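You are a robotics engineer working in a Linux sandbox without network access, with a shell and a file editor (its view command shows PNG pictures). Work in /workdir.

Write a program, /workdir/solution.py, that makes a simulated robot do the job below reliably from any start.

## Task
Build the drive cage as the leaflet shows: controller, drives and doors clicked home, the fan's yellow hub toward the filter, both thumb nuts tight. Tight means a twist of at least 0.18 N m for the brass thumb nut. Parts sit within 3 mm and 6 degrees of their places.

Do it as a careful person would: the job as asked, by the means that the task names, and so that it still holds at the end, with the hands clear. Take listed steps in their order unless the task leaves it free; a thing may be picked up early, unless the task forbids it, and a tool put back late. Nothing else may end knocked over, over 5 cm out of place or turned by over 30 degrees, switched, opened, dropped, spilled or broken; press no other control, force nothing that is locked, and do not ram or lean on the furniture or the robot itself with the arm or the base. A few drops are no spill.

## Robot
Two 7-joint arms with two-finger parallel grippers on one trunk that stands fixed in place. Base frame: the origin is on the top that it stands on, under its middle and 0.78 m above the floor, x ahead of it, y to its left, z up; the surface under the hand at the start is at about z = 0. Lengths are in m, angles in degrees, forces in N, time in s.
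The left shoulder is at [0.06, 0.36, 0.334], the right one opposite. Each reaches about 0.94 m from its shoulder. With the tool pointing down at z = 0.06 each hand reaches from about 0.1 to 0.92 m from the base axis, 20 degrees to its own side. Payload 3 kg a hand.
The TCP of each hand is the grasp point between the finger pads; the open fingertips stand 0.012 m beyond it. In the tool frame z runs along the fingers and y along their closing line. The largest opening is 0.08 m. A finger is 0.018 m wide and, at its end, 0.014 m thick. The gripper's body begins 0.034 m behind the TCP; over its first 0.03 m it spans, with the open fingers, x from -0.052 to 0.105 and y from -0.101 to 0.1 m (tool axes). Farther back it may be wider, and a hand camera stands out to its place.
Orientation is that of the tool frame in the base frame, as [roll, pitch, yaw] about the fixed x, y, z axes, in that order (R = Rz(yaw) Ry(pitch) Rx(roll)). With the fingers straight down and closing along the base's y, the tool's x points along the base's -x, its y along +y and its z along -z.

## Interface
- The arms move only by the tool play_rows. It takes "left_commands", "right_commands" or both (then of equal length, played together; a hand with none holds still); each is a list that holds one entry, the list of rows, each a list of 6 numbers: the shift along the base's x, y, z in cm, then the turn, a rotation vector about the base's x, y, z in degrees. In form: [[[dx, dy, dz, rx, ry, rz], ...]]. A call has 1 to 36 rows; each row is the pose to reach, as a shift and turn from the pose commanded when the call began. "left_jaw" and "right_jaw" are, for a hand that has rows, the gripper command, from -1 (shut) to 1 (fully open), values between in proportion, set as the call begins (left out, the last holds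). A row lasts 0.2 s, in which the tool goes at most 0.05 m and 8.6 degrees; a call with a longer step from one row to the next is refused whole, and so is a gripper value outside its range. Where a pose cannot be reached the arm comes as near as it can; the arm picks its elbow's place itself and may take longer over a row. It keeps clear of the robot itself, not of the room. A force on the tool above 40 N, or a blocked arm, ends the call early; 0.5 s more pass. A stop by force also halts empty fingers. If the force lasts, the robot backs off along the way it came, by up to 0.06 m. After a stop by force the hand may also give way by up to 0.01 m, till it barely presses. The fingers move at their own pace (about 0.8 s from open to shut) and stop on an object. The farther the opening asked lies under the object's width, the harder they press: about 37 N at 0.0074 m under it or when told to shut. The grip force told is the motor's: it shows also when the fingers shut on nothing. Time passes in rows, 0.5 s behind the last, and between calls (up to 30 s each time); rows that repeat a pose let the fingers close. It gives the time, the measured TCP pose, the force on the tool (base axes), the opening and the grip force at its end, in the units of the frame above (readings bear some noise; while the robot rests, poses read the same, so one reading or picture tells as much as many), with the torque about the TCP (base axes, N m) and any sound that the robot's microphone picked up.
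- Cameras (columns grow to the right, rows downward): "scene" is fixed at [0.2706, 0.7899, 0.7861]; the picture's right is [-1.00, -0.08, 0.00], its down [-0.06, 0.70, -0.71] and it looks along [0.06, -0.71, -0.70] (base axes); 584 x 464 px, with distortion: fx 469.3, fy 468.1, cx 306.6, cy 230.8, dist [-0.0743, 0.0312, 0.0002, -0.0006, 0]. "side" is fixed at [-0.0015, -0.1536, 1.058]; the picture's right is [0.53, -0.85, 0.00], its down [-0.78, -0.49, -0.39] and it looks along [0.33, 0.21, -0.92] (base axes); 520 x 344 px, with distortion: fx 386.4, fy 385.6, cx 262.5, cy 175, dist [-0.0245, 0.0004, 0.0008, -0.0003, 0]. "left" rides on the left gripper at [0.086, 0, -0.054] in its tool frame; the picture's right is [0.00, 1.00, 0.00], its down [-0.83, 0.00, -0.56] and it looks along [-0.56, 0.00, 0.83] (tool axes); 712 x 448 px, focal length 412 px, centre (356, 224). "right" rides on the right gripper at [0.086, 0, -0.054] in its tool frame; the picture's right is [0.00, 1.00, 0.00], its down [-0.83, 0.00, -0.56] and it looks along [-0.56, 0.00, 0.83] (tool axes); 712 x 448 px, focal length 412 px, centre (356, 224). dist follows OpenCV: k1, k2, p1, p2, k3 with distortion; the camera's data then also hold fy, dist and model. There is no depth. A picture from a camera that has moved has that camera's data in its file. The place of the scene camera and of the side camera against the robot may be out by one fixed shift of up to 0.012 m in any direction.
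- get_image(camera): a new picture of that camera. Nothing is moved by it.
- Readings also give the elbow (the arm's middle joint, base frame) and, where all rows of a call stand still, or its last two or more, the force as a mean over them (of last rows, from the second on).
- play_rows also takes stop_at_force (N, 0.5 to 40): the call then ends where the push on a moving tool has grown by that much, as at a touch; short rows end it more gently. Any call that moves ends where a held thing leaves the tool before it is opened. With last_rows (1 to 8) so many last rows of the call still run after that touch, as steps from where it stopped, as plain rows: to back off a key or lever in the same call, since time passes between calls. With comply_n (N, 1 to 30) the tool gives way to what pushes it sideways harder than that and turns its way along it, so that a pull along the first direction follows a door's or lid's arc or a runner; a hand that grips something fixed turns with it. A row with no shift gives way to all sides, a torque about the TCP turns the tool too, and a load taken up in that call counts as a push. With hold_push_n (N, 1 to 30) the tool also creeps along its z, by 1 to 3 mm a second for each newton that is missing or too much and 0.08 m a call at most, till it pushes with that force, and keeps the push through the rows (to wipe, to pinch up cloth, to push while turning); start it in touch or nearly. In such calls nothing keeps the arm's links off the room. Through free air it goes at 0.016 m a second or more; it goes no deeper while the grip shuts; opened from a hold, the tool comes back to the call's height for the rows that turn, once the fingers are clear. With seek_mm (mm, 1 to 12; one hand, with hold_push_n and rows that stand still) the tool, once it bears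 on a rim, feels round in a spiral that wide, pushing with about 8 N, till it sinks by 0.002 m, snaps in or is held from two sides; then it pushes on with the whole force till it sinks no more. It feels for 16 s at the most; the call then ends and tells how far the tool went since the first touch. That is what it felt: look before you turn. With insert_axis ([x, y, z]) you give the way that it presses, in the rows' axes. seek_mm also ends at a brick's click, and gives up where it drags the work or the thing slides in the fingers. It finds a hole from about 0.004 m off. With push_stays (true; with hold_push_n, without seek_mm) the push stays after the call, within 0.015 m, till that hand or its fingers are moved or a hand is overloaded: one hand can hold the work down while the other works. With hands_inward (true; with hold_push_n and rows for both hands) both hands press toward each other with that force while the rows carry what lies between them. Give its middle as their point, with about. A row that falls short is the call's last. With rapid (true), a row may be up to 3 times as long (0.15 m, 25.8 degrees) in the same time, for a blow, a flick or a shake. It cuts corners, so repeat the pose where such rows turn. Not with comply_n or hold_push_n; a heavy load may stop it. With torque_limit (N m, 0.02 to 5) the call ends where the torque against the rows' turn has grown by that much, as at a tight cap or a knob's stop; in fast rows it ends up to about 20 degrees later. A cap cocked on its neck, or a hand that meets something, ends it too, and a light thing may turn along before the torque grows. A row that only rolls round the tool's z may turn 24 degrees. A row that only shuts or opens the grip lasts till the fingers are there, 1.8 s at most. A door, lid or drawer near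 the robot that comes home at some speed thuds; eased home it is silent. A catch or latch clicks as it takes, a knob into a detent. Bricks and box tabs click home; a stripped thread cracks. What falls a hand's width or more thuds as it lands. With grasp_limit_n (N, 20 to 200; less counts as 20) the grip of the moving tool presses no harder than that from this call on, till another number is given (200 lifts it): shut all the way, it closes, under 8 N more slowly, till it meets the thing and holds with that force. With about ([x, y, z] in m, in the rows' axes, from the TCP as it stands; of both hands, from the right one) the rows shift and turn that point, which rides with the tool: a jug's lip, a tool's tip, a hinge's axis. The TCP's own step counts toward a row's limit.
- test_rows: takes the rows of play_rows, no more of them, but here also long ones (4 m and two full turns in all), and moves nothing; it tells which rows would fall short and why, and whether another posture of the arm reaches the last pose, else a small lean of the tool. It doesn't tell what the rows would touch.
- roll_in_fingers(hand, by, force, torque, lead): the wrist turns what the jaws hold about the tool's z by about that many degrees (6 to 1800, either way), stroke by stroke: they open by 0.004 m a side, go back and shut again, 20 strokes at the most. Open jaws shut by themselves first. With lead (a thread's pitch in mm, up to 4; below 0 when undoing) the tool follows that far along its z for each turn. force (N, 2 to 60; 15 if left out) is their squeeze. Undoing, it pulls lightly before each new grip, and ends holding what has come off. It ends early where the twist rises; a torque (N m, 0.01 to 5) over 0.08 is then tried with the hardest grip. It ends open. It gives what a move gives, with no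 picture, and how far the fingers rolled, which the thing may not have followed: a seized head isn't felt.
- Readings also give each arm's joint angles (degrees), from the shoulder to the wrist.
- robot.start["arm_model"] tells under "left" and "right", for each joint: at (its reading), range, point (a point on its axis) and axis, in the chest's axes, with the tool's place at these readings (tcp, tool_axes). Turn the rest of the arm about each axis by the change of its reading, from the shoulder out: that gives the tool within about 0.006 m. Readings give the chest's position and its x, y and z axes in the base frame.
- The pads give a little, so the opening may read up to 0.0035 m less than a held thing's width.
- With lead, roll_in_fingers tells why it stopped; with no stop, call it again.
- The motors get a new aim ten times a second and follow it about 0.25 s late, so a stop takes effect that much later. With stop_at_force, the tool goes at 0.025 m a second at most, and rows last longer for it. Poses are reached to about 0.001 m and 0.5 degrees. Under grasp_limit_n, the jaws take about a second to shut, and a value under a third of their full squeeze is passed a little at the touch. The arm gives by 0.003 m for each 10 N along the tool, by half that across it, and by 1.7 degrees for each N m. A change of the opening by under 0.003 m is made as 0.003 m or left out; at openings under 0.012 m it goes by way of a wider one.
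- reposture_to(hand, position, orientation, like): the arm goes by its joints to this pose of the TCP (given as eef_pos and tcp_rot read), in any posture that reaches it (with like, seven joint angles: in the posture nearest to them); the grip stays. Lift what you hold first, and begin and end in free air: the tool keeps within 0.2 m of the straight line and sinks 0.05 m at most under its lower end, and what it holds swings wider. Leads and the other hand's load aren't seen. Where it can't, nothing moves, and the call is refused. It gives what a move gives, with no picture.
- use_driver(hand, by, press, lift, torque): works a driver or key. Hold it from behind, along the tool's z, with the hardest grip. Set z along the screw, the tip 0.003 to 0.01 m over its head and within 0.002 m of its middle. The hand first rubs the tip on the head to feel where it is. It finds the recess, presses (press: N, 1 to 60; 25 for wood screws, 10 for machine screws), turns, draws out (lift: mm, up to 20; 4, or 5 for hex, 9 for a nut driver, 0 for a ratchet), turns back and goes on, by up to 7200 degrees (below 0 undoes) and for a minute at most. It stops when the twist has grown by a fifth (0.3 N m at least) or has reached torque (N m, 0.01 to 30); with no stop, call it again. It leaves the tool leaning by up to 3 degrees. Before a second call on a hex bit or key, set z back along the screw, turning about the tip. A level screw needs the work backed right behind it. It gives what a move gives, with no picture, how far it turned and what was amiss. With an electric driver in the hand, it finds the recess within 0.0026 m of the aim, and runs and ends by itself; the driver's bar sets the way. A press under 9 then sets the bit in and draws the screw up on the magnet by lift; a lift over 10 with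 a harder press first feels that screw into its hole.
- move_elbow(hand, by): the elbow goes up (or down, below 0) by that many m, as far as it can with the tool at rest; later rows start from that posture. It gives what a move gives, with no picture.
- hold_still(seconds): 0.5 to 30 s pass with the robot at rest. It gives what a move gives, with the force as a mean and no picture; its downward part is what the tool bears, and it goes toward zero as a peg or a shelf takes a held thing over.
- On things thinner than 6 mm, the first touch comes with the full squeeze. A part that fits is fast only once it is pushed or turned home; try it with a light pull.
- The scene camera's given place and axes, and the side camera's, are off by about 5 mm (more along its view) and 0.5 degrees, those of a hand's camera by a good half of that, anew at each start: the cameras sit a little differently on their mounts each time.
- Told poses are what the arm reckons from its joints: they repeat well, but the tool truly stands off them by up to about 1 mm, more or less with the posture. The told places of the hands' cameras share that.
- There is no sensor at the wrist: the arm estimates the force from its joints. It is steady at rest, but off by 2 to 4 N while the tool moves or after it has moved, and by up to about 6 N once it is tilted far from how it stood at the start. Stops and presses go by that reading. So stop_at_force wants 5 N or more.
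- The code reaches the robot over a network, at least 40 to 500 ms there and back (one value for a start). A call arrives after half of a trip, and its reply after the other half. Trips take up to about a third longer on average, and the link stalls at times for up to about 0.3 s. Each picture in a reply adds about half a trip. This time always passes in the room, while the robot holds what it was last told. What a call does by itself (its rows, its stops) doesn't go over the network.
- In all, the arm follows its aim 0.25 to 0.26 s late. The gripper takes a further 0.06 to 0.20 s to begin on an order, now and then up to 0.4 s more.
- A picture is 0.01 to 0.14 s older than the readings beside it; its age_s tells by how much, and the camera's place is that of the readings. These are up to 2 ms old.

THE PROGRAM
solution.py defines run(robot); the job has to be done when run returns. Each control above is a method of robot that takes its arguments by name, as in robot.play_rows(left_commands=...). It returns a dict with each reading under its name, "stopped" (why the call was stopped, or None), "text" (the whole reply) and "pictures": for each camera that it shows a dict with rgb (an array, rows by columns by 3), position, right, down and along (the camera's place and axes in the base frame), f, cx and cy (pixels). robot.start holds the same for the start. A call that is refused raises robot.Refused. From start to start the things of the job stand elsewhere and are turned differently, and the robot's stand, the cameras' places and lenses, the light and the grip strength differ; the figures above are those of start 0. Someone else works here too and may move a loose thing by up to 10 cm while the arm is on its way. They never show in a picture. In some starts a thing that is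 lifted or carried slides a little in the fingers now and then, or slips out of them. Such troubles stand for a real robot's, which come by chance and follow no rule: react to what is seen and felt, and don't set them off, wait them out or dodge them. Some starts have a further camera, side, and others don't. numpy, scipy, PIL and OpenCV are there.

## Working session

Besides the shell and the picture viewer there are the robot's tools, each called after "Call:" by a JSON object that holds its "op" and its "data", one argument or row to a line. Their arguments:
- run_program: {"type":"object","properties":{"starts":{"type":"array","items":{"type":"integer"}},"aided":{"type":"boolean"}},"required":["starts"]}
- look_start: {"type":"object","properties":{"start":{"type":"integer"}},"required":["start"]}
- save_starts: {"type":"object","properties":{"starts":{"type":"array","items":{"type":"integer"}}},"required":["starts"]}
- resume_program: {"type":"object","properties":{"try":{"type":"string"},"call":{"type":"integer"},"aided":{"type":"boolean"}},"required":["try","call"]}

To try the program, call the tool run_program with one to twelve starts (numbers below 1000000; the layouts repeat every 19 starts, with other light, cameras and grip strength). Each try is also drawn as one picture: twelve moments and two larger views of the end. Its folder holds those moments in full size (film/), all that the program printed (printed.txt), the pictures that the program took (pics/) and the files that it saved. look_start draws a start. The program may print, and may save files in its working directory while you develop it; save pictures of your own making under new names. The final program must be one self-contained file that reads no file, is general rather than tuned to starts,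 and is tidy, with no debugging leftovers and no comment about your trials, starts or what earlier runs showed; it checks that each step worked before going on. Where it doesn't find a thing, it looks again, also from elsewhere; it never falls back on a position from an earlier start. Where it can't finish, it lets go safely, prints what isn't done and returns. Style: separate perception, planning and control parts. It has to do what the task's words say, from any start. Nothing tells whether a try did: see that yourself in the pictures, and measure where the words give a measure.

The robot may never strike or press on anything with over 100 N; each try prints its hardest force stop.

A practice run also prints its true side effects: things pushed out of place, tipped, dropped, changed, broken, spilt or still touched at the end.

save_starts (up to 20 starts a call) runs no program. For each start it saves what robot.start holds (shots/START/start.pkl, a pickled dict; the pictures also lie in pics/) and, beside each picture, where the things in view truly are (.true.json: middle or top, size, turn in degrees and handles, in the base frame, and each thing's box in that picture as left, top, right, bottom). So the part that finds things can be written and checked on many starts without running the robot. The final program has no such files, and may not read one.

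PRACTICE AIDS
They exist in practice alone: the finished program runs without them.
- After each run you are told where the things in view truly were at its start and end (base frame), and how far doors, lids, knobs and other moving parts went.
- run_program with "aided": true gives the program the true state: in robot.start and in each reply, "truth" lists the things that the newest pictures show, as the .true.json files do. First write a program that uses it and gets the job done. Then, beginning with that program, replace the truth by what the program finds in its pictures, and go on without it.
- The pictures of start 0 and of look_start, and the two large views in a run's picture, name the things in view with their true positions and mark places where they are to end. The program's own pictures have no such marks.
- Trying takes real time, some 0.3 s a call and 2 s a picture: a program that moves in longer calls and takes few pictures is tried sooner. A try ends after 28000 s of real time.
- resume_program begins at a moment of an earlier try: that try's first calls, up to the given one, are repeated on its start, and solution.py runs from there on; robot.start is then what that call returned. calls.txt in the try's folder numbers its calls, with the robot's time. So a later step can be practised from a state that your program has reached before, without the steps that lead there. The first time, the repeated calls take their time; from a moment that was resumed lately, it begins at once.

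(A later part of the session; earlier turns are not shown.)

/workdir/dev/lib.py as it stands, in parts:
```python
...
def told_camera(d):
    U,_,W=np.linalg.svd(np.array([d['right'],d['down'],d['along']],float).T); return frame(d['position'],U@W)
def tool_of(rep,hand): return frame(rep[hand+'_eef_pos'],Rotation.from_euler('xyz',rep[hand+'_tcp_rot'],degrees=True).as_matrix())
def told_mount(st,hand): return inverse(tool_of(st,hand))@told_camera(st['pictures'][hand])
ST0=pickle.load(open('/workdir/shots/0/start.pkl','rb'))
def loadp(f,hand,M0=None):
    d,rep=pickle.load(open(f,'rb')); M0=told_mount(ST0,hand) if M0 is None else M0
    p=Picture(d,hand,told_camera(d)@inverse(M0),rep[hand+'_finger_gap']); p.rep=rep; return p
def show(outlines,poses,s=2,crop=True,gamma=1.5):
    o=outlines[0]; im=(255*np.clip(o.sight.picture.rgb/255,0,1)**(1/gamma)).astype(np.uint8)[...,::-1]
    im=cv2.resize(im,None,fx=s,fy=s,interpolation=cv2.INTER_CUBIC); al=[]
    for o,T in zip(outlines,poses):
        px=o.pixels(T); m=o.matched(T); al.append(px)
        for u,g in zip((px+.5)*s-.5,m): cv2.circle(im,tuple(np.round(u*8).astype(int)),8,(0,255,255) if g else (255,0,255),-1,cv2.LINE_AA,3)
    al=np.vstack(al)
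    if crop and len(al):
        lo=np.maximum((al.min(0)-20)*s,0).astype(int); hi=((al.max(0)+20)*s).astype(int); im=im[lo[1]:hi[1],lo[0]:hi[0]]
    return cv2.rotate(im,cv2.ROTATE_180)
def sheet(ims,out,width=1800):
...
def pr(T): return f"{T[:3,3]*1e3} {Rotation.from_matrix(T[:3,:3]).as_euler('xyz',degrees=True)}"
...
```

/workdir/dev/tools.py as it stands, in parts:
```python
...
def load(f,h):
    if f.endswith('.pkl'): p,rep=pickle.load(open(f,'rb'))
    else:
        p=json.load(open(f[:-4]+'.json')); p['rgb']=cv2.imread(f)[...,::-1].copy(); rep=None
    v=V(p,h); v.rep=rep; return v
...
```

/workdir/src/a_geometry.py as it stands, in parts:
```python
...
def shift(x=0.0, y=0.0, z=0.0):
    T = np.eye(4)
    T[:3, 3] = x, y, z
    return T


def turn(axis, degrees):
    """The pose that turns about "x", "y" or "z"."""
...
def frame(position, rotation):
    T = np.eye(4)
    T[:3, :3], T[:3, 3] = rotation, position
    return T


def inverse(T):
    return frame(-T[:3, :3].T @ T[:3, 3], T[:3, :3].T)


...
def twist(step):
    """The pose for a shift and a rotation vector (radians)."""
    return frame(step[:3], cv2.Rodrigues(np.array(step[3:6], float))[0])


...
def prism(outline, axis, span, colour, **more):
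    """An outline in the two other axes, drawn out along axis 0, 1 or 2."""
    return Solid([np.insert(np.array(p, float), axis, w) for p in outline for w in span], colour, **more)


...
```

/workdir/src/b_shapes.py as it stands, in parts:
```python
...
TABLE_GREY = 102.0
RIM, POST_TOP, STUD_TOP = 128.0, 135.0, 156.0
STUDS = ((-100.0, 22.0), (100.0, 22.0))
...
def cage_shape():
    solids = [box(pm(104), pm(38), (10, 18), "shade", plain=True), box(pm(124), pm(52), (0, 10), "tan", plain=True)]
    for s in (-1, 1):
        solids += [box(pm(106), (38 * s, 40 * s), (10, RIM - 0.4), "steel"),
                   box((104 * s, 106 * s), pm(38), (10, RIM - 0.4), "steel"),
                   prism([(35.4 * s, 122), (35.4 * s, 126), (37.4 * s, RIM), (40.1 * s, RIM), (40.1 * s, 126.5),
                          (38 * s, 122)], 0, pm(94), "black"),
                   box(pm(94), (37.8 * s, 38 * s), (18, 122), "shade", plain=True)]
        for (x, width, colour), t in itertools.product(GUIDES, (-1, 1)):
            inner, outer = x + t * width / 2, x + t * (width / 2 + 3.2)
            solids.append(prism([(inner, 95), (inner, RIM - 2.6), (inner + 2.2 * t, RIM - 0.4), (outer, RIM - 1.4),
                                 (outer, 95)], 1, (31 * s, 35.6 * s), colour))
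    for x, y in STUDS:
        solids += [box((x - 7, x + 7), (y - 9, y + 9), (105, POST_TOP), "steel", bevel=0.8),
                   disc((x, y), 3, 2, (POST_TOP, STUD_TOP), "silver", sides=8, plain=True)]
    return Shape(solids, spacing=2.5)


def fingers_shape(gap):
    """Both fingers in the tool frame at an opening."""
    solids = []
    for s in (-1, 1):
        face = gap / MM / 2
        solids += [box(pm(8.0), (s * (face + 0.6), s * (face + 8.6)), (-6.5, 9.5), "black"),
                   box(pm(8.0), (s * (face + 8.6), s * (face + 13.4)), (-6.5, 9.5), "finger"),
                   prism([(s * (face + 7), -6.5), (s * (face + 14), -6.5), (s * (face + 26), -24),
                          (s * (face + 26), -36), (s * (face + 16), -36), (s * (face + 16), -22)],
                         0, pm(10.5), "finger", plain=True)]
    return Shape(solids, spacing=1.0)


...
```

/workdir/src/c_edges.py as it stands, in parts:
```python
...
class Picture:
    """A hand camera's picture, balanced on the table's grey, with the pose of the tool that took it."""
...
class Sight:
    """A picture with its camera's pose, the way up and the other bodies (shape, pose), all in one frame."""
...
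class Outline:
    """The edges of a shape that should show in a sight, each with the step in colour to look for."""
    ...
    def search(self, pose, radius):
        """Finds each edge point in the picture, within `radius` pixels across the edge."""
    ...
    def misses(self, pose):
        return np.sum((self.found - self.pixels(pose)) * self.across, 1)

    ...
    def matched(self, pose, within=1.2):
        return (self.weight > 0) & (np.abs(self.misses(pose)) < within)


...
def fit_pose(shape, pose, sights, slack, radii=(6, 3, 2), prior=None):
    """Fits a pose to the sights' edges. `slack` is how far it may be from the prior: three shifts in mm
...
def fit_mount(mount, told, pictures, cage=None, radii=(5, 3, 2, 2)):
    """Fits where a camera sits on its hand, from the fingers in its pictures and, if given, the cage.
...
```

View /workdir/v/a.png

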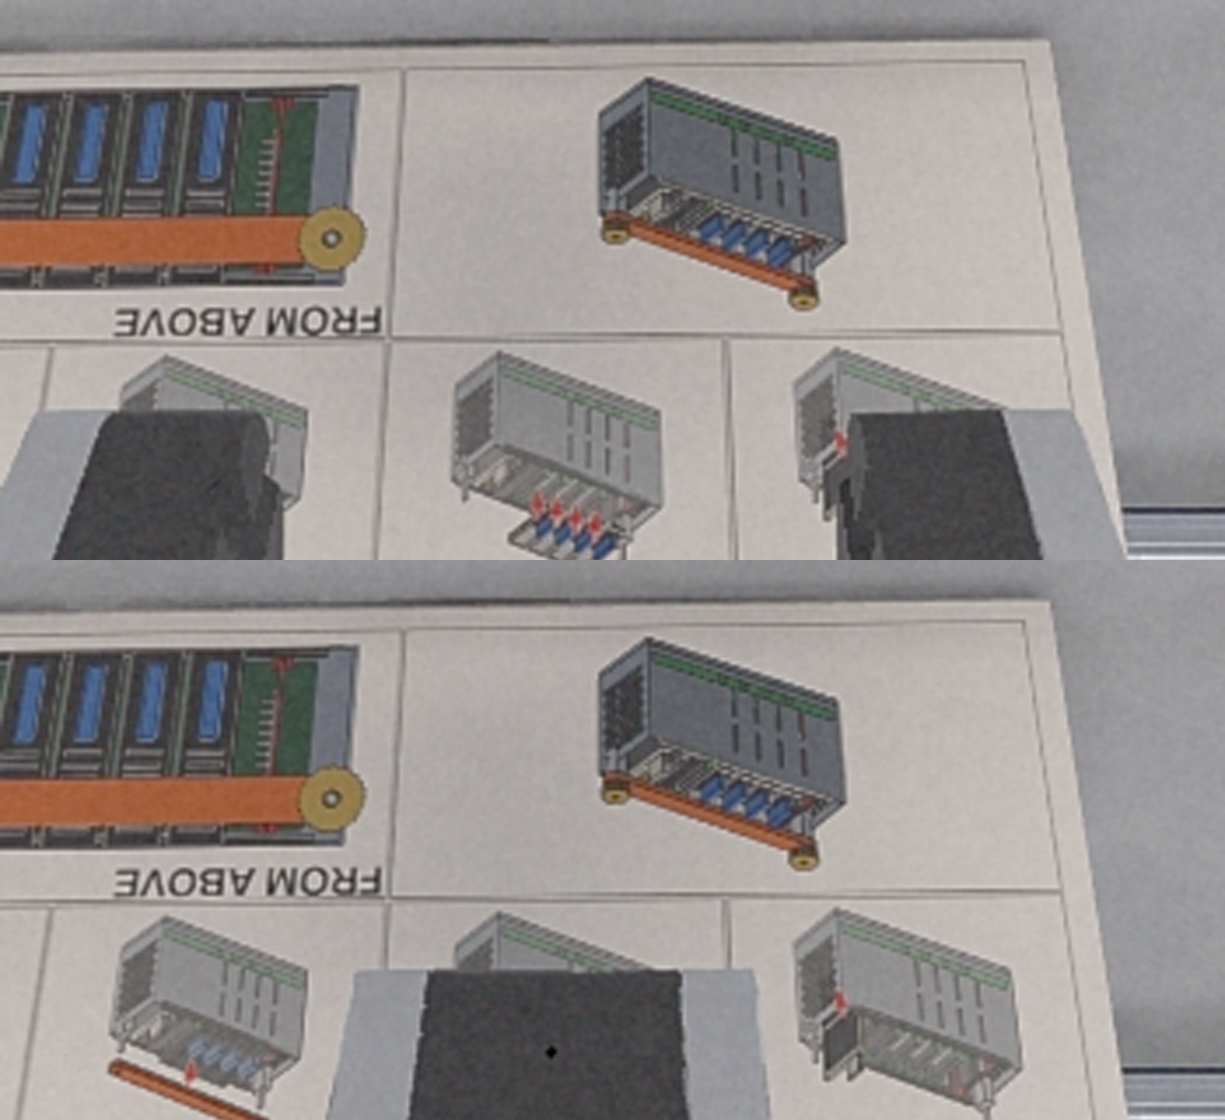

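```bash
cd /workdir && cat dev/tools.py | head -30 && python3 - <<'EOF'
import re
s=open('src/b_shapes.py').read()
old=s[s.index('        solids += [box(pm(8.0), (s * (face + 0.6)'):s.index('                   prism([(s * (face + 7), -6.5)')]
new='''        solids += [box(pm(8.8), (s * (face + 2.5), s * (face + 9.1)), (-3, 11.5), "black"),
                   box(pm(8.8), (s * (face + 9.1), s * (face + 14.0)), (-3, 11.5), "finger"),
                   box(pm(8.8), (s * face, s * (face + 2.5)), (-3, 11.5), "black", plain=True),
                   box(pm(8.8), (s * face, s * (face + 9.1)), (-6.5, -3), "black", plain=True),
                   box(pm(8.8), (s * (face + 9.1), s * (face + 14.0)), (-6.5, -3), "finger", plain=True),
'''
s=s.replace(old,new)
s=s.replace('RIM, POST_TOP, STUD_TOP = 128.0, 135.0, 156.0','RIM, POST_TOP, STUD_TOP = 128.0, 135.8, 156.0')
s=s.replace('(10, RIM - 0.4), "steel"),\n                   box((104 * s, 106 * s), pm(38), (10, RIM - 0.4), "steel")','(10, RIM - 1.7), "steel"),\n                   box((104 * s, 106 * s), pm(38), (10, RIM - 1.7), "steel")')
s=s.replace('(inner, 95), (inner, RIM - 2.6), (inner + 2.2 * t, RIM - 0.4), (outer, RIM - 1.4),\n                                 (outer, 95)], 1, (31 * s, 35.6 * s)','(inner, 18), (inner, RIM - 2.4), (inner + 2.2 * t, RIM - 0.1), (outer, RIM - 1.1),\n                                 (outer, 18)], 1, (30.8 * s, 35.6 * s)')
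s=s.replace('box((x - 7, x + 7), (y - 9, y + 9)','box((x - 6.5, x + 6.5), (y - 9, y + 9)')
open('src/b_shapes.py','w').write(s)
EOF
python3 -c "
import pickle;print(pickle.load(open('/workdir/dev/cal0.pkl','rb')))"; cat dev/ba.py
```

```text
import numpy as np, cv2, pickle, glob, json
from scipy.spatial.transform import Rotation as Rot
CAL=pickle.load(open('/workdir/dev/cal0.pkl','rb'))
def Rz(d): return Rot.from_euler('z', d, degrees=True).as_matrix()
class V:
    def __init__(s,p,h):
        R=np.array([p['right'],p['down'],p['along']],float).T
        U,_,W=np.linalg.svd(R); R=U@W; x=CAL[h]
        s.t=np.array(p['position'],float)+R@x[:3]; s.R=R@Rot.from_rotvec(x[3:6]).as_matrix(); s.f=p['f']; s.rgb=p['rgb']; s.p=p
    def proj(s,X):
        c=(np.asarray(X)-s.t)@s.R
        return c[...,:2]/c[...,2:]*s.f+[355.5,223.5]
    def ray(s,uv):
        d=s.R@np.array([(uv[0]-355.5)/s.f,(uv[1]-223.5)/s.f,1]); return d/np.linalg.norm(d)
def load(f,h):
    if f.endswith('.pkl'): p,rep=pickle.load(open(f,'rb'))
    else:
        p=json.load(open(f[:-4]+'.json')); p['rgb']=cv2.imread(f)[...,::-1].copy(); rep=None
    v=V(p,h); v.rep=rep; return v
def ortho(v,o,a,b,ra,rb,s=8,gain=1.5,grid=5):
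    """plane through o spanned by a (right), b (up); ranges in mm; s px per mm"""
    A,B=np.meshgrid(np.arange(ra[0]*s,ra[1]*s)/s,np.arange(rb[1]*s,rb[0]*s,-1)/s)
    X=np.array(o)+A[...,None]*np.array(a)*1e-3+B[...,None]*np.array(b)*1e-3
    out=[]
    for w in (v if isinstance(v,list) else [v]):
        uv=w.proj(X).astype(np.float32)
        out.append(cv2.remap(w.rgb,uv[...,0],uv[...,1],cv2.INTER_CUBIC).astype(float))
    im=np.mean(out,0)
    im=(255*np.clip(im/255,0,1)**(1/gain)).astype(np.uint8)[...,::-1].copy()
    for t in range(int(np.ceil(ra[0])),int(ra[1])):
{'l': array([ 4.02390389e-03,  3.27166890e-06,  1.80335638e-03,  1.05987607e-03,
        1.58860696e-03, -1.36980751e-03]), 'r': array([-0.00141084,  0.00313043, -0.00092924, -0.00184027,  0.00066738,
       -0.0016833 ])}
import numpy as np, cv2, pickle, glob, sys
from scipy.spatial.transform import Rotation as Rot
from scipy.optimize import least_squares
def camof(p):
    R=np.array([p['right'],p['down'],p['along']],float).T
    U,_,V=np.linalg.svd(R); return U@V, np.array(p['position'],float)
res={}
for h in 'lr':
    fs=sorted(glob.glob(f'runs/004_start0/{h}cage*.pkl')+glob.glob(f'runs/004_start0/{h}leaf*.pkl'))
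    P=[pickle.load(open(f,'rb'))[0] for f in fs]
    sift=cv2.SIFT_create(3000,contrastThreshold=0.015)
    F=[]
    for p in P:
        g=cv2.cvtColor(p['rgb'],cv2.COLOR_RGB2GRAY); m=np.full(g.shape,255,np.uint8); m[315:,:220]=0; m[315:,480:]=0
        g2=cv2.resize(g,None,fx=2,fy=2,interpolation=cv2.INTER_CUBIC)
        k,d=sift.detectAndCompute(g2,cv2.resize(m,None,fx=2,fy=2))
        F.append(((np.array([x.pt for x in k])-0.25+0.5)/2-0.5,d))
    C=[camof(p) for p in P]; f=P[0]['f']
    bf=cv2.BFMatcher()
    M=[]
    for i in range(len(P)):
        for j in range(i):
            mm=bf.knnMatch(F[i][1],F[j][1],k=2)
            g=[(a.queryIdx,a.trainIdx) for a,b in mm if a.distance<0.7*b.distance]
            if len(g)<8: continue
            g=np.array(g)
            M.append(np.c_[np.full(len(g),i),np.full(len(g),j),F[i][0][g[:,0]],F[j][0][g[:,1]]])
    M=np.vstack(M); I,J=M[:,0].astype(int),M[:,1].astype(int)
    Rs=np.array([c[0] for c in C]); ts=np.array([c[1] for c in C])
    def resid(x,sel,k=None):
        dR=Rot.from_rotvec(x[3:6]).as_matrix()
        def rays(idx,uv):
            n=np.c_[(uv[:,0]-355.5)/(f*(1+x[6])),(uv[:,1]-223.5)/(f*(1+x[6]))]
            n=n*(1+x[7]*(n**2).sum(1))[:,None]
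            d=np.c_[n,np.ones(len(n))]@dR.T
            return ts[idx]+Rs[idx]@x[:3], np.einsum('nij,nj->ni',Rs[idx],d)
        o1,d1=rays(I[sel],M[sel,2:4]); o2,d2=rays(J[sel],M[sel,4:6])
        b=o2-o1; n1=np.cross(b,d1); n2=np.cross(b,d2)
        e=(n1*d2).sum(1)
        return f*e/np.sqrt((n1**2).sum(1)+(n2**2).sum(1))
    for free in (6,8):
        x=np.zeros(8); sel=np.abs(resid(x,slice(None)))<15
        for sc in (4,1,0.5):
            r=least_squares(lambda y:resid(np.r_[y,np.zeros(8-free)],sel),x[:free],loss='cauchy',f_scale=sc,x_scale=0.01); x[:free]=r.x
            sel=np.abs(resid(x,slice(None)))<4*sc
        print(h,len(M),sel.sum(),'t mm',np.round(x[:3]*1e3,2),'r deg',np.round(np.degrees(x[3:6]),3),x[6:],'rms',resid(x,sel).std(), 'sd',np.round(np.sqrt(np.diag(np.linalg.inv(r.jac.T@r.jac)))[:6]*0.5*1e3,2))
        if free==6: res[h]=x[:6].copy()
pickle.dump(res,open('dev/cal0.pkl','wb'))
```

```bash
cd /workdir && cat > /tmp/a.py <<'EOF'
exec(open('/workdir/dev/lib.py').read())
CAL=pickle.load(open('dev/cal0.pkl','rb'))
ims=[]
for hand in HANDS:
    h=hand[0]; M0=told_mount(ST0,hand)
    jaws=[loadp(f'runs/004_start0/{h}jaw{k}.pkl',hand) for k in (19,20,21,22)]
    cg=[loadp(f'runs/004_start0/{h}cage{k}.pkl',hand) for k in range(15)]
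    mb=M0@twist(CAL[h]); print(hand,'BA in tool frame',(mb[:3,3]-M0[:3,3])*1e3)
    m,_=fit_mount(M0,M0,jaws+cg[:1],None,(24,12,6,3,2)); print('fingers',(m[:3,3]-M0[:3,3])*1e3,pr(inverse(M0)@m))
    os_=[]
    for p in jaws+cg[:1]:
        o=Outline(fingers_shape(p.gap),np.eye(4),Sight(p,m,up=(0,0,-1))); o.search(np.eye(4),3); os_.append(o)
        sh=fingers_shape(p.gap); ms=o.misses(np.eye(4))
        e=sh.owners[o.ids]*10000+sh.faces[o.ids]@[100,1]
        print(' gap',p.gap,[(int(k),round(float(np.median(ms[e==k])),1),int((e==k).sum())) for k in np.unique(e)])
    ims+= [show([o],[np.eye(4)],s=2.5) for o in (os_[1],os_[3])]
    # cage only
    fs=fingers_shape
    C=shift(.34,.13)@turn('z',-90)
    old=Outline.equations
    def eq(self,pose,scale):
        r=list(old(self,pose,scale))
        if self.sight.up[2]<0: r[1]=r[1]*1e-6
        else: r[1]=r[1]*10
        return r
    Outline.equations=eq
    m2,C=fit_mount(mb,M0,cg,C); Outline.equations=old
    print('cage only',(m2[:3,3]-M0[:3,3])*1e3,pr(inverse(M0)@m2),'cage',pr(C))
sheet(ims[:2],'v/a.png',1200)
print(fingers_shape(0.04).solids[0].normals)
EOF
python3 /tmp/a.py
```

```text
left BA in tool frame [-1.02  4.03  1.48]
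fingers [-1.42  3.56 -1.16] [ 3.57  1.82 -0.15] [ 0.08  0.1  -0.06]
 gap 0.0601 [(105, 0.0, 14), (305, -0.1, 6), (10105, -0.9, 14), (10305, -3.0, 4), (10405, 0.0, 14), (60305, -2.8, 6), (60405, -0.1, 14), (70105, -0.1, 14), (70305, -3.3, 4), (70405, -1.6, 14)]
 gap 0.0402 [(105, -0.3, 14), (305, 0.8, 6), (10105, -3.0, 14), (10305, 2.2, 4), (10405, -0.3, 14), (60305, 2.5, 6), (60405, -0.3, 14), (70105, -0.3, 14), (70305, 0.2, 4), (70405, -2.7, 14)]
 gap 0.0199 [(105, 0.7, 14), (305, -3.0, 6), (10105, -0.0, 14), (10305, -0.8, 4), (10405, 0.7, 14), (60305, 1.2, 6), (60405, -0.9, 14), (70105, -0.9, 14), (70305, -1.1, 4), (70405, -1.8, 14)]
 gap 0.0 [(105, -3.3, 14), (305, -0.6, 6), (10105, -2.7, 14), (10305, 1.1, 4), (10405, -3.3, 14), (60305, 1.7, 6), (60405, -2.8, 14), (70105, -2.8, 14), (70305, -0.6, 4), (70405, -2.8, 14)]
 gap 0.08 [(105, -0.5, 14), (305, -3.2, 6), (10105, -1.1, 14), (10305, -3.0, 4), (10405, -0.5, 14), (60305, -2.9, 6), (60405, 0.2, 14), (70105, 0.2, 14), (70305, -3.0, 4), (70405, -0.0, 14)]
cage only [-0.84  4.23  1.55] [ 4.23 -0.19  1.76] [ 0.06  0.02 -0.13] cage [339.94 130.52   0.38] [  0.     0.01 -89.98]
right BA in tool frame [-2.06 -1.42 -2.53]
fingers [-2.89 -3.38 -0.19] [-3.38  2.5   1.47] [ 0.1   0.01 -0.16]
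 gap 0.0601 [(105, -0.0, 14), (305, -0.0, 6), (10105, -0.3, 14), (10305, -3.3, 4), (10405, -0.0, 14), (60305, 0.0, 6), (60405, -0.0, 14), (70105, -0.0, 14), (70305, -2.1, 4), (70405, 0.1, 14)]
 gap 0.0402 [(105, 0.0, 14), (305, -0.0, 6), (10105, -2.7, 14), (10305, -1.5, 4), (10405, 0.0, 14), (60305, 0.1, 6), (60405, -0.1, 14), (70105, -0.1, 14), (70305, -2.5, 4), (70405, 0.2, 14)]
 gap 0.0199 [(105, 0.9, 14), (305, 0.0, 6), (10105, 0.7, 14), (10305, 1.8, 4), (10405, 0.9, 14), (60305, 0.1, 6), (60405, -1.0, 14), (70105, -1.0, 14), (70305, -2.6, 4), (70405, -0.8, 14)]
 gap 0.0 [(105, -3.3, 14), (305, -0.2, 6), (10105, -1.8, 14), (10305, 1.8, 4), (10405, -3.3, 14), (60305, 0.0, 6), (60405, -3.0, 14), (70105, -3.0, 14), (70305, -2.3, 4), (70405, -2.8, 14)]
 gap 0.08 [(105, -0.2, 14), (305, -0.1, 6), (10105, 0.1, 14), (10305, 1.9, 4), (10405, -0.2, 14), (60305, 0.0, 6), (60405, -0.0, 14), (70105, -0.0, 14), (70305, -0.1, 4), (70405, 0.4, 14)]
cage only [-2.1  -1.04 -2.58] [-1.03  3.19 -0.95] [-0.08 -0.07 -0.15] cage [339.63 131.94  -0.35] [  0.    -0.02 -89.99]
[[-1.  0.  0.]
 [ 0. -1.  0.]
 [ 0.  0. -1.]
 [ 0.  0.  1.]
 [ 0.  1.  0.]
 [ 1.  0.  0.]]
```

View /workdir/v/a.png

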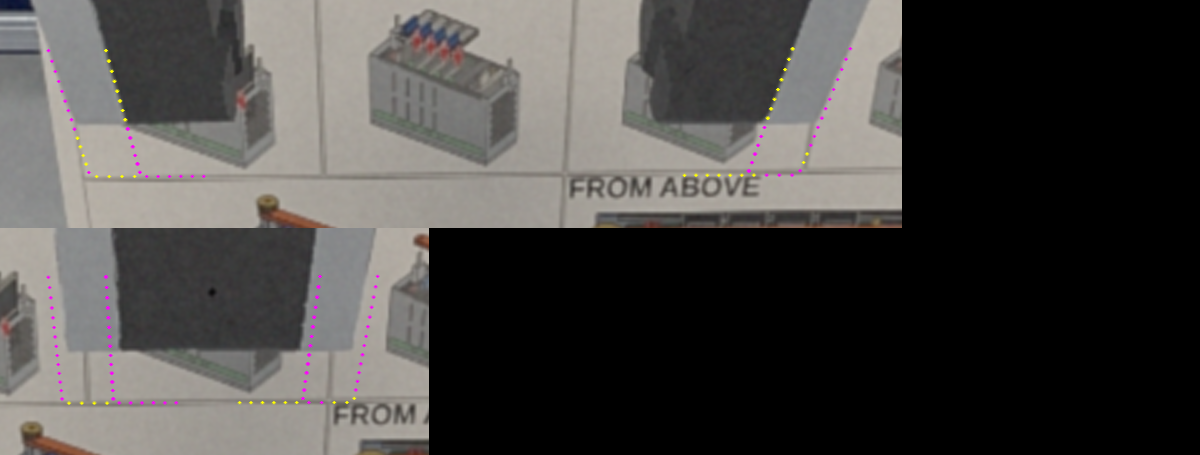

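```bash
cd /workdir && sed -i 's/(-3, 11.5)/(-3, 9.6)/g; s/face + 14.0/face + 13.7/g' src/b_shapes.py && sed -i 's/for k in (19,20,21,22)/for k in (19,20,21)/; s/(24,12,6,3,2)/(18,10,6,3,2)/; s/os_\[3\])\]/os_[2])]/' /tmp/a.py && python3 /tmp/a.py | head -14
```

```text
left BA in tool frame [-1.02  4.03  1.48]
fingers [-1.51  3.59  3.11] [ 3.59 -0.51  3.43] [ 0.12  0.03 -0.18]
 gap 0.0601 [(105, -0.1, 12), (305, 0.0, 6), (10105, -0.5, 12), (10305, -0.2, 4), (10405, -0.1, 12), (60305, -0.1, 6), (60405, 0.2, 12), (70105, 0.2, 12), (70305, -2.8, 4), (70405, -1.6, 12)]
 gap 0.0402 [(105, 0.1, 12), (305, 0.2, 6), (10105, -2.8, 12), (10305, -2.8, 4), (10405, 0.1, 12), (60305, -0.1, 6), (60405, -0.1, 12), (70105, -0.1, 12), (70305, -2.4, 4), (70405, -3.2, 12)]
 gap 0.0199 [(105, 1.0, 12), (305, -0.0, 6), (10105, 1.1, 12), (10305, -0.3, 4), (10405, 1.0, 12), (60305, -0.3, 6), (60405, -0.9, 12), (70105, -0.9, 12), (70305, 0.5, 4), (70405, -2.9, 12)]
 gap 0.08 [(105, -0.3, 12), (305, -0.0, 6), (10105, 0.4, 12), (10305, 1.4, 4), (10405, -0.3, 12), (60305, -0.1, 6), (60405, 0.2, 12), (70105, 0.2, 12), (70305, 0.4, 4), (70405, -1.3, 12)]
cage only [-0.84  4.23  1.55] [ 4.23 -0.19  1.76] [ 0.06  0.02 -0.13] cage [339.94 130.52   0.38] [  0.     0.01 -89.98]
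right BA in tool frame [-2.06 -1.42 -2.53]
fingers [-2.86 -3.22 -1.93] [-3.21  3.46  0.01] [ 0.02 -0.08 -0.13]
 gap 0.0601 [(105, -0.1, 12), (305, -0.1, 6), (10105, 0.8, 12), (10305, -3.3, 4), (10405, -0.1, 12), (60305, 0.0, 6), (60405, 0.2, 12), (70105, 0.2, 12), (70305, -2.0, 4), (70405, -0.8, 12)]
 gap 0.0402 [(105, 0.0, 12), (305, -0.0, 6), (10105, -2.9, 12), (10305, 1.3, 4), (10405, 0.0, 12), (60305, 0.1, 6), (60405, 0.1, 12), (70105, 0.1, 12), (70305, -2.5, 4), (70405, -1.0, 12)]
 gap 0.0199 [(105, 0.9, 12), (305, 0.0, 6), (10105, 2.0, 12), (10305, 1.8, 4), (10405, 0.9, 12), (60305, 0.1, 6), (60405, -0.9, 12), (70105, -0.9, 12), (70305, -2.5, 4), (70405, -1.9, 12)]
 gap 0.08 [(105, -0.2, 12), (305, -0.1, 6), (10105, 1.2, 12), (10305, 1.8, 4), (10405, -0.2, 12), (60305, 0.0, 6), (60405, 0.3, 12), (70105, 0.3, 12), (70305, -0.1, 4), (70405, -0.4, 12)]
cage only [-2.1  -1.04 -2.58] [-1.03  3.19 -0.95] [-0.08 -0.07 -0.15] cage [339.63 131.94  -0.35] [  0.    -0.02 -89.99]
```

```bash
cd /workdir && python3 - <<'EOF'
s=open('src/b_shapes.py').read()
old=s[s.index('        solids += [box(pm(8.8), (s * (face + 2.5)'):s.index('                   prism([(s * (face + 7), -6.5)')]
new='''        solids += [box(pm(9.4), (s * (face + 2.5), s * (face + 9.1)), (-3, 8.5), "black"),
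                   box(pm(9.4), (s * face, s * (face + 2.5)), (-3, 8.5), "black", plain=True),
                   box(pm(9.4), (s * face, s * (face + 9.1)), (-7, -3), "black", plain=True),
                   box(pm(9.4), (s * (face + 9.1), s * (face + 13.7)), (-7, 8.5), "finger", plain=True),
'''
s=s.replace(old,new)
open('src/b_shapes.py','w').write(s)
EOF
cat > /tmp/a.py <<'EOF'
exec(open('/workdir/dev/lib.py').read())
R=[]
for k in range(19):
    st=pickle.load(open(f'shots/{k}/start.pkl','rb'))
    for hand in HANDS:
        M0=told_mount(st,hand); p=Picture(st['pictures'][hand],hand,tool_of(st,hand),st[hand+'_finger_gap'])
        m,_=fit_mount(M0,M0,[p],None,(26,18,10,6,3,2))
        o=Outline(fingers_shape(p.gap),np.eye(4),Sight(p,m,up=(0,0,-1))); o.search(np.eye(4),2)
        R.append((m[:3,3]-M0[:3,3])*1e3); print(k,hand[0],R[-1],round(o.matched(np.eye(4)).mean(),2),len(o.ids),p.focal,M0[:3,3]*1e3,end=' | ' if hand=='left' else '\n')
print(np.mean(R,0),np.median(R,0),np.std(R,0))
EOF
python3 /tmp/a.py
```

```text
0 l [-0.77  3.54  2.27] 1.0 34 411.9 [ 86.3   0.2 -55.6] | 0 r [-2.15 -3.23 -2.98] 1.0 34 411.9 [ 86.4   1.8 -54.4]
1 l [ 2.58  3.55 -1.99] 1.0 34 411.9 [ 86.5   -0.05 -55.65] | 1 r [-1.52 -2.24  2.17] 1.0 34 411.9 [ 86.5   2.2 -54.9]
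2 l [-0.48 -1.76 -0.93] 1.0 34 411.9 [ 86.1  -0.2 -55.7] | 2 r [-1.34  0.05 -0.61] 1.0 34 411.9 [ 86.3    2.2  -54.75]
3 l [-0.2   0.74  0.32] 0.97 34 411.9 [ 85.9   0.2 -55.5] | 3 r [-2.9   2.27 -3.62] 0.35 34 411.9 [ 85.    1.6 -54.4]
4 l [ 0.71 -1.27 -0.56] 1.0 34 411.9 [ 86.4   0.1 -55.9] | 4 r [-2.22 -0.92 -2.01] 0.97 34 411.9 [ 88.1   0.9 -54.6]
5 l [-2.22  3.2  -0.38] 0.56 34 411.9 [ 86.3   -0.1  -55.55] | 5 r [ 1.78  2.96 -2.66] 1.0 34 411.9 [ 86.4  -1.5 -54.6]
6 l [ 0.33 -0.63  2.3 ] 0.85 34 411.9 [ 86.2   0.  -55.5] | 6 r [-2.92  1.3   2.18] 0.71 34 411.9 [ 85.7  -1.2 -54.8]
7 l [ 3.32 -0.41 -0.03] 0.94 34 411.9 [ 86.4   0.1 -55.8] | 7 r [ 3.96 -1.81 -4.72] 0.94 34 411.9 [ 85.9   1.9 -54.5]
8 l [-1.9  -0.28  3.16] 0.91 34 411.9 [ 86.3   0.  -55.7] | 8 r [-2.36 -0.57 -2.3 ] 0.97 34 411.9 [ 88.1  -0.6 -54.3]
9 l [-2.54  0.59 -3.49] 0.76 34 411.9 [ 86.2   0.1 -55.7] | 9 r [ 0.9   0.8  -4.64] 1.0 34 411.9 [ 85.5   1.5 -54.5]
10 l [ 2.28  0.97 -0.33] 0.91 34 411.9 [ 86.2   -0.1  -55.65] | 10 r [-1.13 -1.36  0.03] 1.0 34 411.9 [ 86.1   2.1 -54.3]
11 l [ 1.49 -0.13  1.59] 1.0 34 411.9 [ 86.4  -0.3 -55.9] | 11 r [ 2.4   1.13 -0.15] 0.97 34 411.9 [ 86.1  -2.3 -54.6]
12 l [ 4.27  0.61 -3.28] 0.97 34 411.9 [ 86.4  -0.1 -55.1] | 12 r [-3.62 -1.98  3.4 ] 0.94 34 411.9 [ 87.2  -1.1 -54.6]
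13 l [ 3.88 -0.55 -7.18] 1.0 34 411.9 [ 86.2   0.1 -55.2] | 13 r [-2.08  0.21  1.85] 0.47 34 411.9 [ 85.2  -0.9 -54.4]
14 l [-0.07 -0.31 -0.46] 1.0 34 411.9 [ 86.    0.  -55.7] | 14 r [-3.03 -0.73  4.71] 1.0 34 411.9 [ 84.8  -0.6 -54.5]
15 l [-2.29 -2.62  4.31] 0.88 34 411.9 [ 86.2  -0.1 -55.4] | 15 r [-0.84 -1.62  1.04] 1.0 34 411.9 [ 84.7   0.3 -54.5]
16 l [1.15 1.06 0.78] 0.97 34 411.9 [ 86.5   -0.1  -56.15] | 16 r [-2.    0.74  3.12] 1.0 34 411.9 [ 86.4    2.1  -54.55]
17 l [-2.05 -3.16  1.07] 1.0 34 411.9 [ 86.1    0.15 -55.35] | 17 r [-2.01  1.13 -3.06] 1.0 34 411.9 [ 87.3  -1.8 -54.5]
18 l [-0.81  0.9   2.03] 1.0 34 411.9 [ 86.2  -0.1 -55.6] | 18 r [ 3.12  0.33 -3.27] 1.0 34 411.9 [ 85.1  -1.2 -54.6]
[-0.3   0.01 -0.32] [-0.82 -0.04 -0.24] [2.24 1.71 2.73]
```

```bash
cd /workdir && cat > /tmp/a.py <<'EOF'
exec(open('/workdir/dev/lib.py').read())
for hand in HANDS:
    for k in (0,1,2,3,7,11,14):
        d,rep=pickle.load(open(f'runs/004_start0/{hand[0]}cage{k}.pkl','rb'))
        print(hand,pr(inverse(tool_of(rep,hand))@told_camera(d)),rep[hand+'_eef_pos'],rep[hand+'_tcp_rot'],d['position'],d.get('age_s'))
    print(pr(told_mount(ST0,hand)))
print({k:v for k,v in d.items() if k!='rgb'})
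print(rep['text'])
EOF
python3 /tmp/a.py
```

```text
left [ 86.8    0.09 -54.73] [-34.29   0.13  89.96] [0.3806, 0.1302, 0.2478] [-179.9, -34.4, 179.7] [0.34 0.13 0.34] 0.043
left [ 86.41  -0.1  -55.26] [-34.23   0.15  90.04] [0.3321, 0.1309, 0.2346] [180.0, -9.0, 180.0] [0.26 0.13 0.3 ] 0.03
left [ 86.16   0.04 -55.49] [-34.21   0.13  90.13] [0.2934, 0.1299, 0.2247] [-179.9, 10.9, -179.8] [0.2  0.13 0.26] 0.027
left [ 86.37  -0.03 -55.23] [-34.14   0.18  90.03] [0.3365, 0.1337, 0.2535] [-179.9, -14.5, 135.0] [0.29 0.18 0.33] 0.027
left [ 86.49   0.21 -55.27] [-34.28   0.02  90.08] [0.336, 0.1266, 0.2535] [-179.9, -14.2, -135.1] [0.29 0.08 0.33] 0.037
left [ 86.92   0.11 -55.33] [-34.25   0.12  90.  ] [0.3668, 0.1308, 0.2025] [-179.7, -24.2, 179.8] [0.31 0.13 0.29] 0.024
left [ 86.65  -0.07 -55.19] [-34.2    0.13  89.98] [0.3638, 0.21, 0.1816] [-179.9, -14.4, -179.9] [0.29 0.21 0.26] 0.041
[ 86.3   0.2 -55.6] [-34.22   0.14  90.07]
right [ 86.68   1.51 -54.62] [-34.26   0.17  90.03] [0.3806, 0.1302, 0.247] [179.8, -34.2, -179.7] [0.34 0.13 0.34] 0.042
right [ 86.64   1.39 -54.51] [-34.27   0.09  90.01] [0.3316, 0.1303, 0.2349] [179.7, -9.3, -179.7] [0.25 0.13 0.3 ] 0.045
right [ 86.45   1.7  -54.87] [-34.22   0.14  90.11] [0.293, 0.1306, 0.2244] [179.9, 10.8, 180.0] [0.2  0.13 0.26] 0.035
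right [ 87.43   0.94 -54.34] [-34.17   0.16  90.04] [0.3368, 0.1343, 0.2534] [-179.8, -14.1, 135.0] [0.29 0.19 0.33] 0.015
right [ 85.56   1.51 -54.47] [-34.31   0.05  90.09] [0.3366, 0.1267, 0.2536] [179.9, -14.2, -135.0] [0.29 0.08 0.33] 0.016
right [ 86.65   1.48 -54.13] [-34.25   0.09  89.96] [0.3672, 0.1307, 0.2026] [179.7, -24.3, -179.9] [0.31 0.13 0.29] 0.043
right [ 86.74   1.38 -54.46] [-34.29   0.2   90.01] [0.3637, 0.2101, 0.1811] [-179.9, -14.3, 179.9] [0.29 0.21 0.26] 0.04
[ 86.4   1.8 -54.4] [-34.26   0.13  90.07]
{'position': array([0.29, 0.21, 0.26]), 'right': array([0., 1., 0.]), 'down': array([ 0.94, -0.  ,  0.34]), 'along': array([ 0.34,  0.  , -0.94]), 'f': 411.9, 'cx': 356.0, 'cy': 224.0, 'age_s': 0.04}
t: 92.8
left_eef_pos: [0.3497, 0.5003, 0.3499]
left_tcp_rot: [-179.9, 0.0, -180.0]
left_force: [0.8, 1.3, -0.3]
left_torque: [-0.04, 0.13, 0.05]
left_finger_gap: 0.08
left_grasp_force: 0.0
left_joint angles: [-14.3, -43.3, -10.2, 154.2, -7.3, 68.8, -19.1]
left_elbow: [-0.096, 0.3349, 0.6199]
right_eef_pos: [0.3637, 0.2101, 0.1811]
right_tcp_rot: [-179.9, -14.3, 179.9]
right_force: [-0.7, 0.1, 0.8]
right_torque: [-0.07, -0.15, -0.08]
right_finger_gap: 0.08
right_grasp_force: 0.1
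right_joint angles: [-80.4, -42.8, 129.1, 94.8, 46.2, 72.4, 33.6]
right_elbow: [0.0809, -0.1, 0.53]
right joints allow a turn about the tool's z of: [90.0, -250.0]
chest position: [0.0001, 0.0001, 0.3341]
chest axes: [[1.0, 0.0001, 0.0], [-0.0001, 1.0, 0.0], [0.0, 0.0, 1.0]]
```

```bash
cd /workdir && python3 - <<'EOF'
s=open('dev/lib.py').read()
a=s.index('def told_mount'); b=s.index('def show(')
s=s[:a]+'''NOMINAL=frame((0.086,0,-0.054),Rotation.from_euler('xyz',[-34.23,0,90],degrees=True).as_matrix())
def told_mount(st,hand): return frame(NOMINAL[:3,3],(inverse(tool_of(st,hand))@told_camera(st['pictures'][hand]))[:3,:3])
ST0=pickle.load(open('/workdir/shots/0/start.pkl','rb'))
def loadp(f,hand,cam=False):
    d,rep=pickle.load(open(f,'rb')); T=told_camera(d)@inverse(NOMINAL)
    if not cam: T[:3,3]=rep[hand+'_eef_pos']
    p=Picture(d,hand,T,rep[hand+'_finger_gap']); p.rep=rep; return p
'''+s[b:]
open('dev/lib.py','w').write(s)
EOF
cat > /tmp/a.py <<'EOF'
exec(open('/workdir/dev/lib.py').read())
for hand in HANDS:
  h=hand[0]
  E=[]
  for k in range(15):
    d,rep=pickle.load(open(f'runs/004_start0/{h}cage{k}.pkl','rb')); E.append(Rotation.from_matrix((inverse(tool_of(rep,hand))@told_camera(d))[:3,:3]).as_euler('xyz',degrees=True))
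  print(np.mean(E,0),np.std(E,0))
  for cam in (True,False):
    M0=NOMINAL
    cg=[loadp(f'runs/004_start0/{h}cage{k}.pkl',hand,cam) for k in range(15)]
    m,_=fit_mount(M0,M0,cg[:1],None,(18,10,6,3,2)); mf=m
    C=shift(.34,.13)@turn('z',-90)
    m,C=fit_mount(m,M0,cg,C); print(hand,'cam' if cam else 'tcp',(mf[:3,3]-M0[:3,3])*1e3,(m[:3,3]-M0[:3,3])*1e3,pr(inverse(M0)@m),'cage',pr(C))
    P=[]
    for p in cg:
        f=fit_pose(CAGE,C,[Sight(p,p.tool@m,[(fingers_shape(p.gap),p.tool)])],(5,5,5,.01,.01,.01),(3,2)); P.append(f.pose[:3,3]*1e3)
    print('   per view sd',np.std(P,0), np.array(P)[:,1]-130)
    old=Outline.equations
    def eq(self,pose,scale):
        r=list(old(self,pose,scale)); r[1]=r[1]*(1e-6 if self.sight.up[2]<0 else 10); return r
    Outline.equations=eq
    m2,C=fit_mount(m,M0,cg,C); Outline.equations=old
    print('   cage only',(m2[:3,3]-M0[:3,3])*1e3,pr(inverse(M0)@m2),'cage',pr(C))
EOF
python3 /tmp/a.py
```

```text
[-34.23   0.08  90.04] [0.08 0.07 0.05]
left cam [-0.42  3.97  0.48] [-0.47  3.88  0.62] [3.88 0.04 0.77] [0.04 0.1  0.01] cage [340.   130.58   1.17] [  0.03   0.07 -90.08]
   per view sd [0.19 0.19 0.25] [0.84 0.59 0.45 0.66 0.45 0.59 0.94 0.64 0.76 0.39 0.19 0.63 0.39 0.57 0.37]
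   cage only [-0.83  4.23  1.56] [ 4.23 -0.19  1.76] [ 0.06  0.02 -0.13] cage [339.94 130.52   0.38] [  0.     0.01 -89.98]
left tcp [-0.42  3.97  0.48] [-0.5   4.04  0.51] [4.04 0.12 0.7 ] [0.09 0.03 0.04] cage [340.02 130.4   -0.1 ] [  0.     0.05 -90.13]
   per view sd [0.15 0.12 0.21] [0.4  0.48 0.36 0.46 0.36 0.43 0.53 0.4  0.5  0.57 0.32 0.29 0.12 0.58 0.24]
   cage only [-0.45  4.29  1.09] [ 4.29 -0.24  1.15] [ 0.05 -0.03 -0.05] cage [340.   130.36  -0.52] [  0.01   0.02 -90.07]
[-34.24   0.1   90.05] [0.08 0.08 0.05]
right cam [-1.75 -1.45 -3.51] [-1.73 -1.64 -3.42] [-1.64  3.36 -1.86] [-0.11  0.06 -0.13] cage [339.7  131.94   0.36] [  0.03   0.04 -89.98]
   per view sd [0.27 0.18 0.25] [2.14 1.98 1.9  2.22 1.83 2.08 2.15 1.96 2.35 1.88 1.72 1.95 1.78 1.71 1.8 ]
   cage only [-2.1  -1.03 -2.58] [-1.03  3.19 -0.95] [-0.08 -0.07 -0.15] cage [339.63 131.94  -0.35] [  0.    -0.02 -89.99]
right tcp [-1.75 -1.45 -3.51] [-1.74 -1.45 -3.38] [-1.45  3.34 -1.81] [-0.08  0.01 -0.02] cage [339.99 130.39  -0.29] [  0.02   0.05 -90.09]
   per view sd [0.24 0.14 0.17] [0.54 0.58 0.31 0.63 0.27 0.39 0.34 0.43 0.65 0.5  0.38 0.4  0.18 0.24 0.35]
   cage only [-1.99 -0.99 -2.96] [-0.99  3.31 -1.33] [-0.06 -0.09 -0.06] cage [339.96 130.37  -0.68] [ -0.    -0.01 -90.09]
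```

```bash
cd /workdir
sed -i 's/pm(9.4)/pm(9.2)/g; s/(-3, 8.5)/(-3, 8.9)/g; s/(-7, 8.5)/(-7, 8.9)/' src/b_shapes.py
python3 - <<'EOF'
import pickle,numpy as np
np.set_printoptions(precision=4,suppress=True,linewidth=150)
for k in (0,5):
    st=pickle.load(open(f'/workdir/shots/{k}/start.pkl','rb'))
    if k==0: print(st['arm_model']['left']); print([x for x in st['arm_model'] if x not in('left','right')], st.keys())
    print(st['chest position'],st['chest axes'],st['arm_model']['right']['joints'][0] if 'joints' in st['arm_model']['right'] else None)
EOF
cat shots/0/pics/*scene*.true.json | python3 -c "
import json,sys
for t in json.load(sys.stdin): print(t)" | cut -c1-260
```

```text
{'at': [12.07, -7.45, 5.0, 125.63, 0.74, 61.81, 16.67], 'range': [[-164.0, 164.0], [-99.0, 99.0], [-164.0, 164.0], [6.0, 174.0], [-164.0, 164.0], [-33.0, 179.0], [-209.0, 119.0]], 'point': [[0.06, 0.36, 0.0], [0.06, 0.36, 0.0], [0.0199, 0.3686, 0.3134], [0.0981, 0.3445, 0.324], [0.4593, 0.2352, 0.2152], [0.4593, 0.2352, 0.2152], [0.5436, 0.2099, 0.1082]], 'axis': [[0.0, 0.0, -1.0], [0.2091, 0.9779, 0.0], [0.1268, -0.0271, -0.9916], [0.2928, 0.9561, 0.0113], [-0.8441, 0.2529, 0.4727], [0.2869, 0.9579, -0.0001], [0.0004, 0.0, 1.0]], 'slides': [False, False, False, False, False, False, False], 'tcp': [0.5435, 0.2099, 0.0082], 'tool_axes': [[-1.0, 0.0001, 0.0004], [0.0001, 1.0, 0.0], [-0.0004, 0.0, -1.0]]}
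[] dict_keys(['stopped', 'text', 't', 'left_eef_pos', 'left_tcp_rot', 'left_force', 'left_torque', 'left_finger_gap', 'left_grasp_force', 'left_joint angles', 'left_elbow', 'right_eef_pos', 'right_tcp_rot', 'right_force', 'right_torque', 'right_finger_gap', 'right_grasp_force', 'right_joint angles', 'right_elbow', 'chest position', 'chest axes', 'pictures', 'arm_model'])
[0.0001, 0.0001, 0.3341] [[1.0, -0.0002, 0.0], [0.0002, 1.0, 0.0], [0.0, 0.0, 1.0]] None
[0.0001, -0.0001, 0.3341] [[1.0, 0.0, 0.0], [0.0, 1.0, 0.0], [0.0, 0.0, 1.0]] None
time_s
things
```

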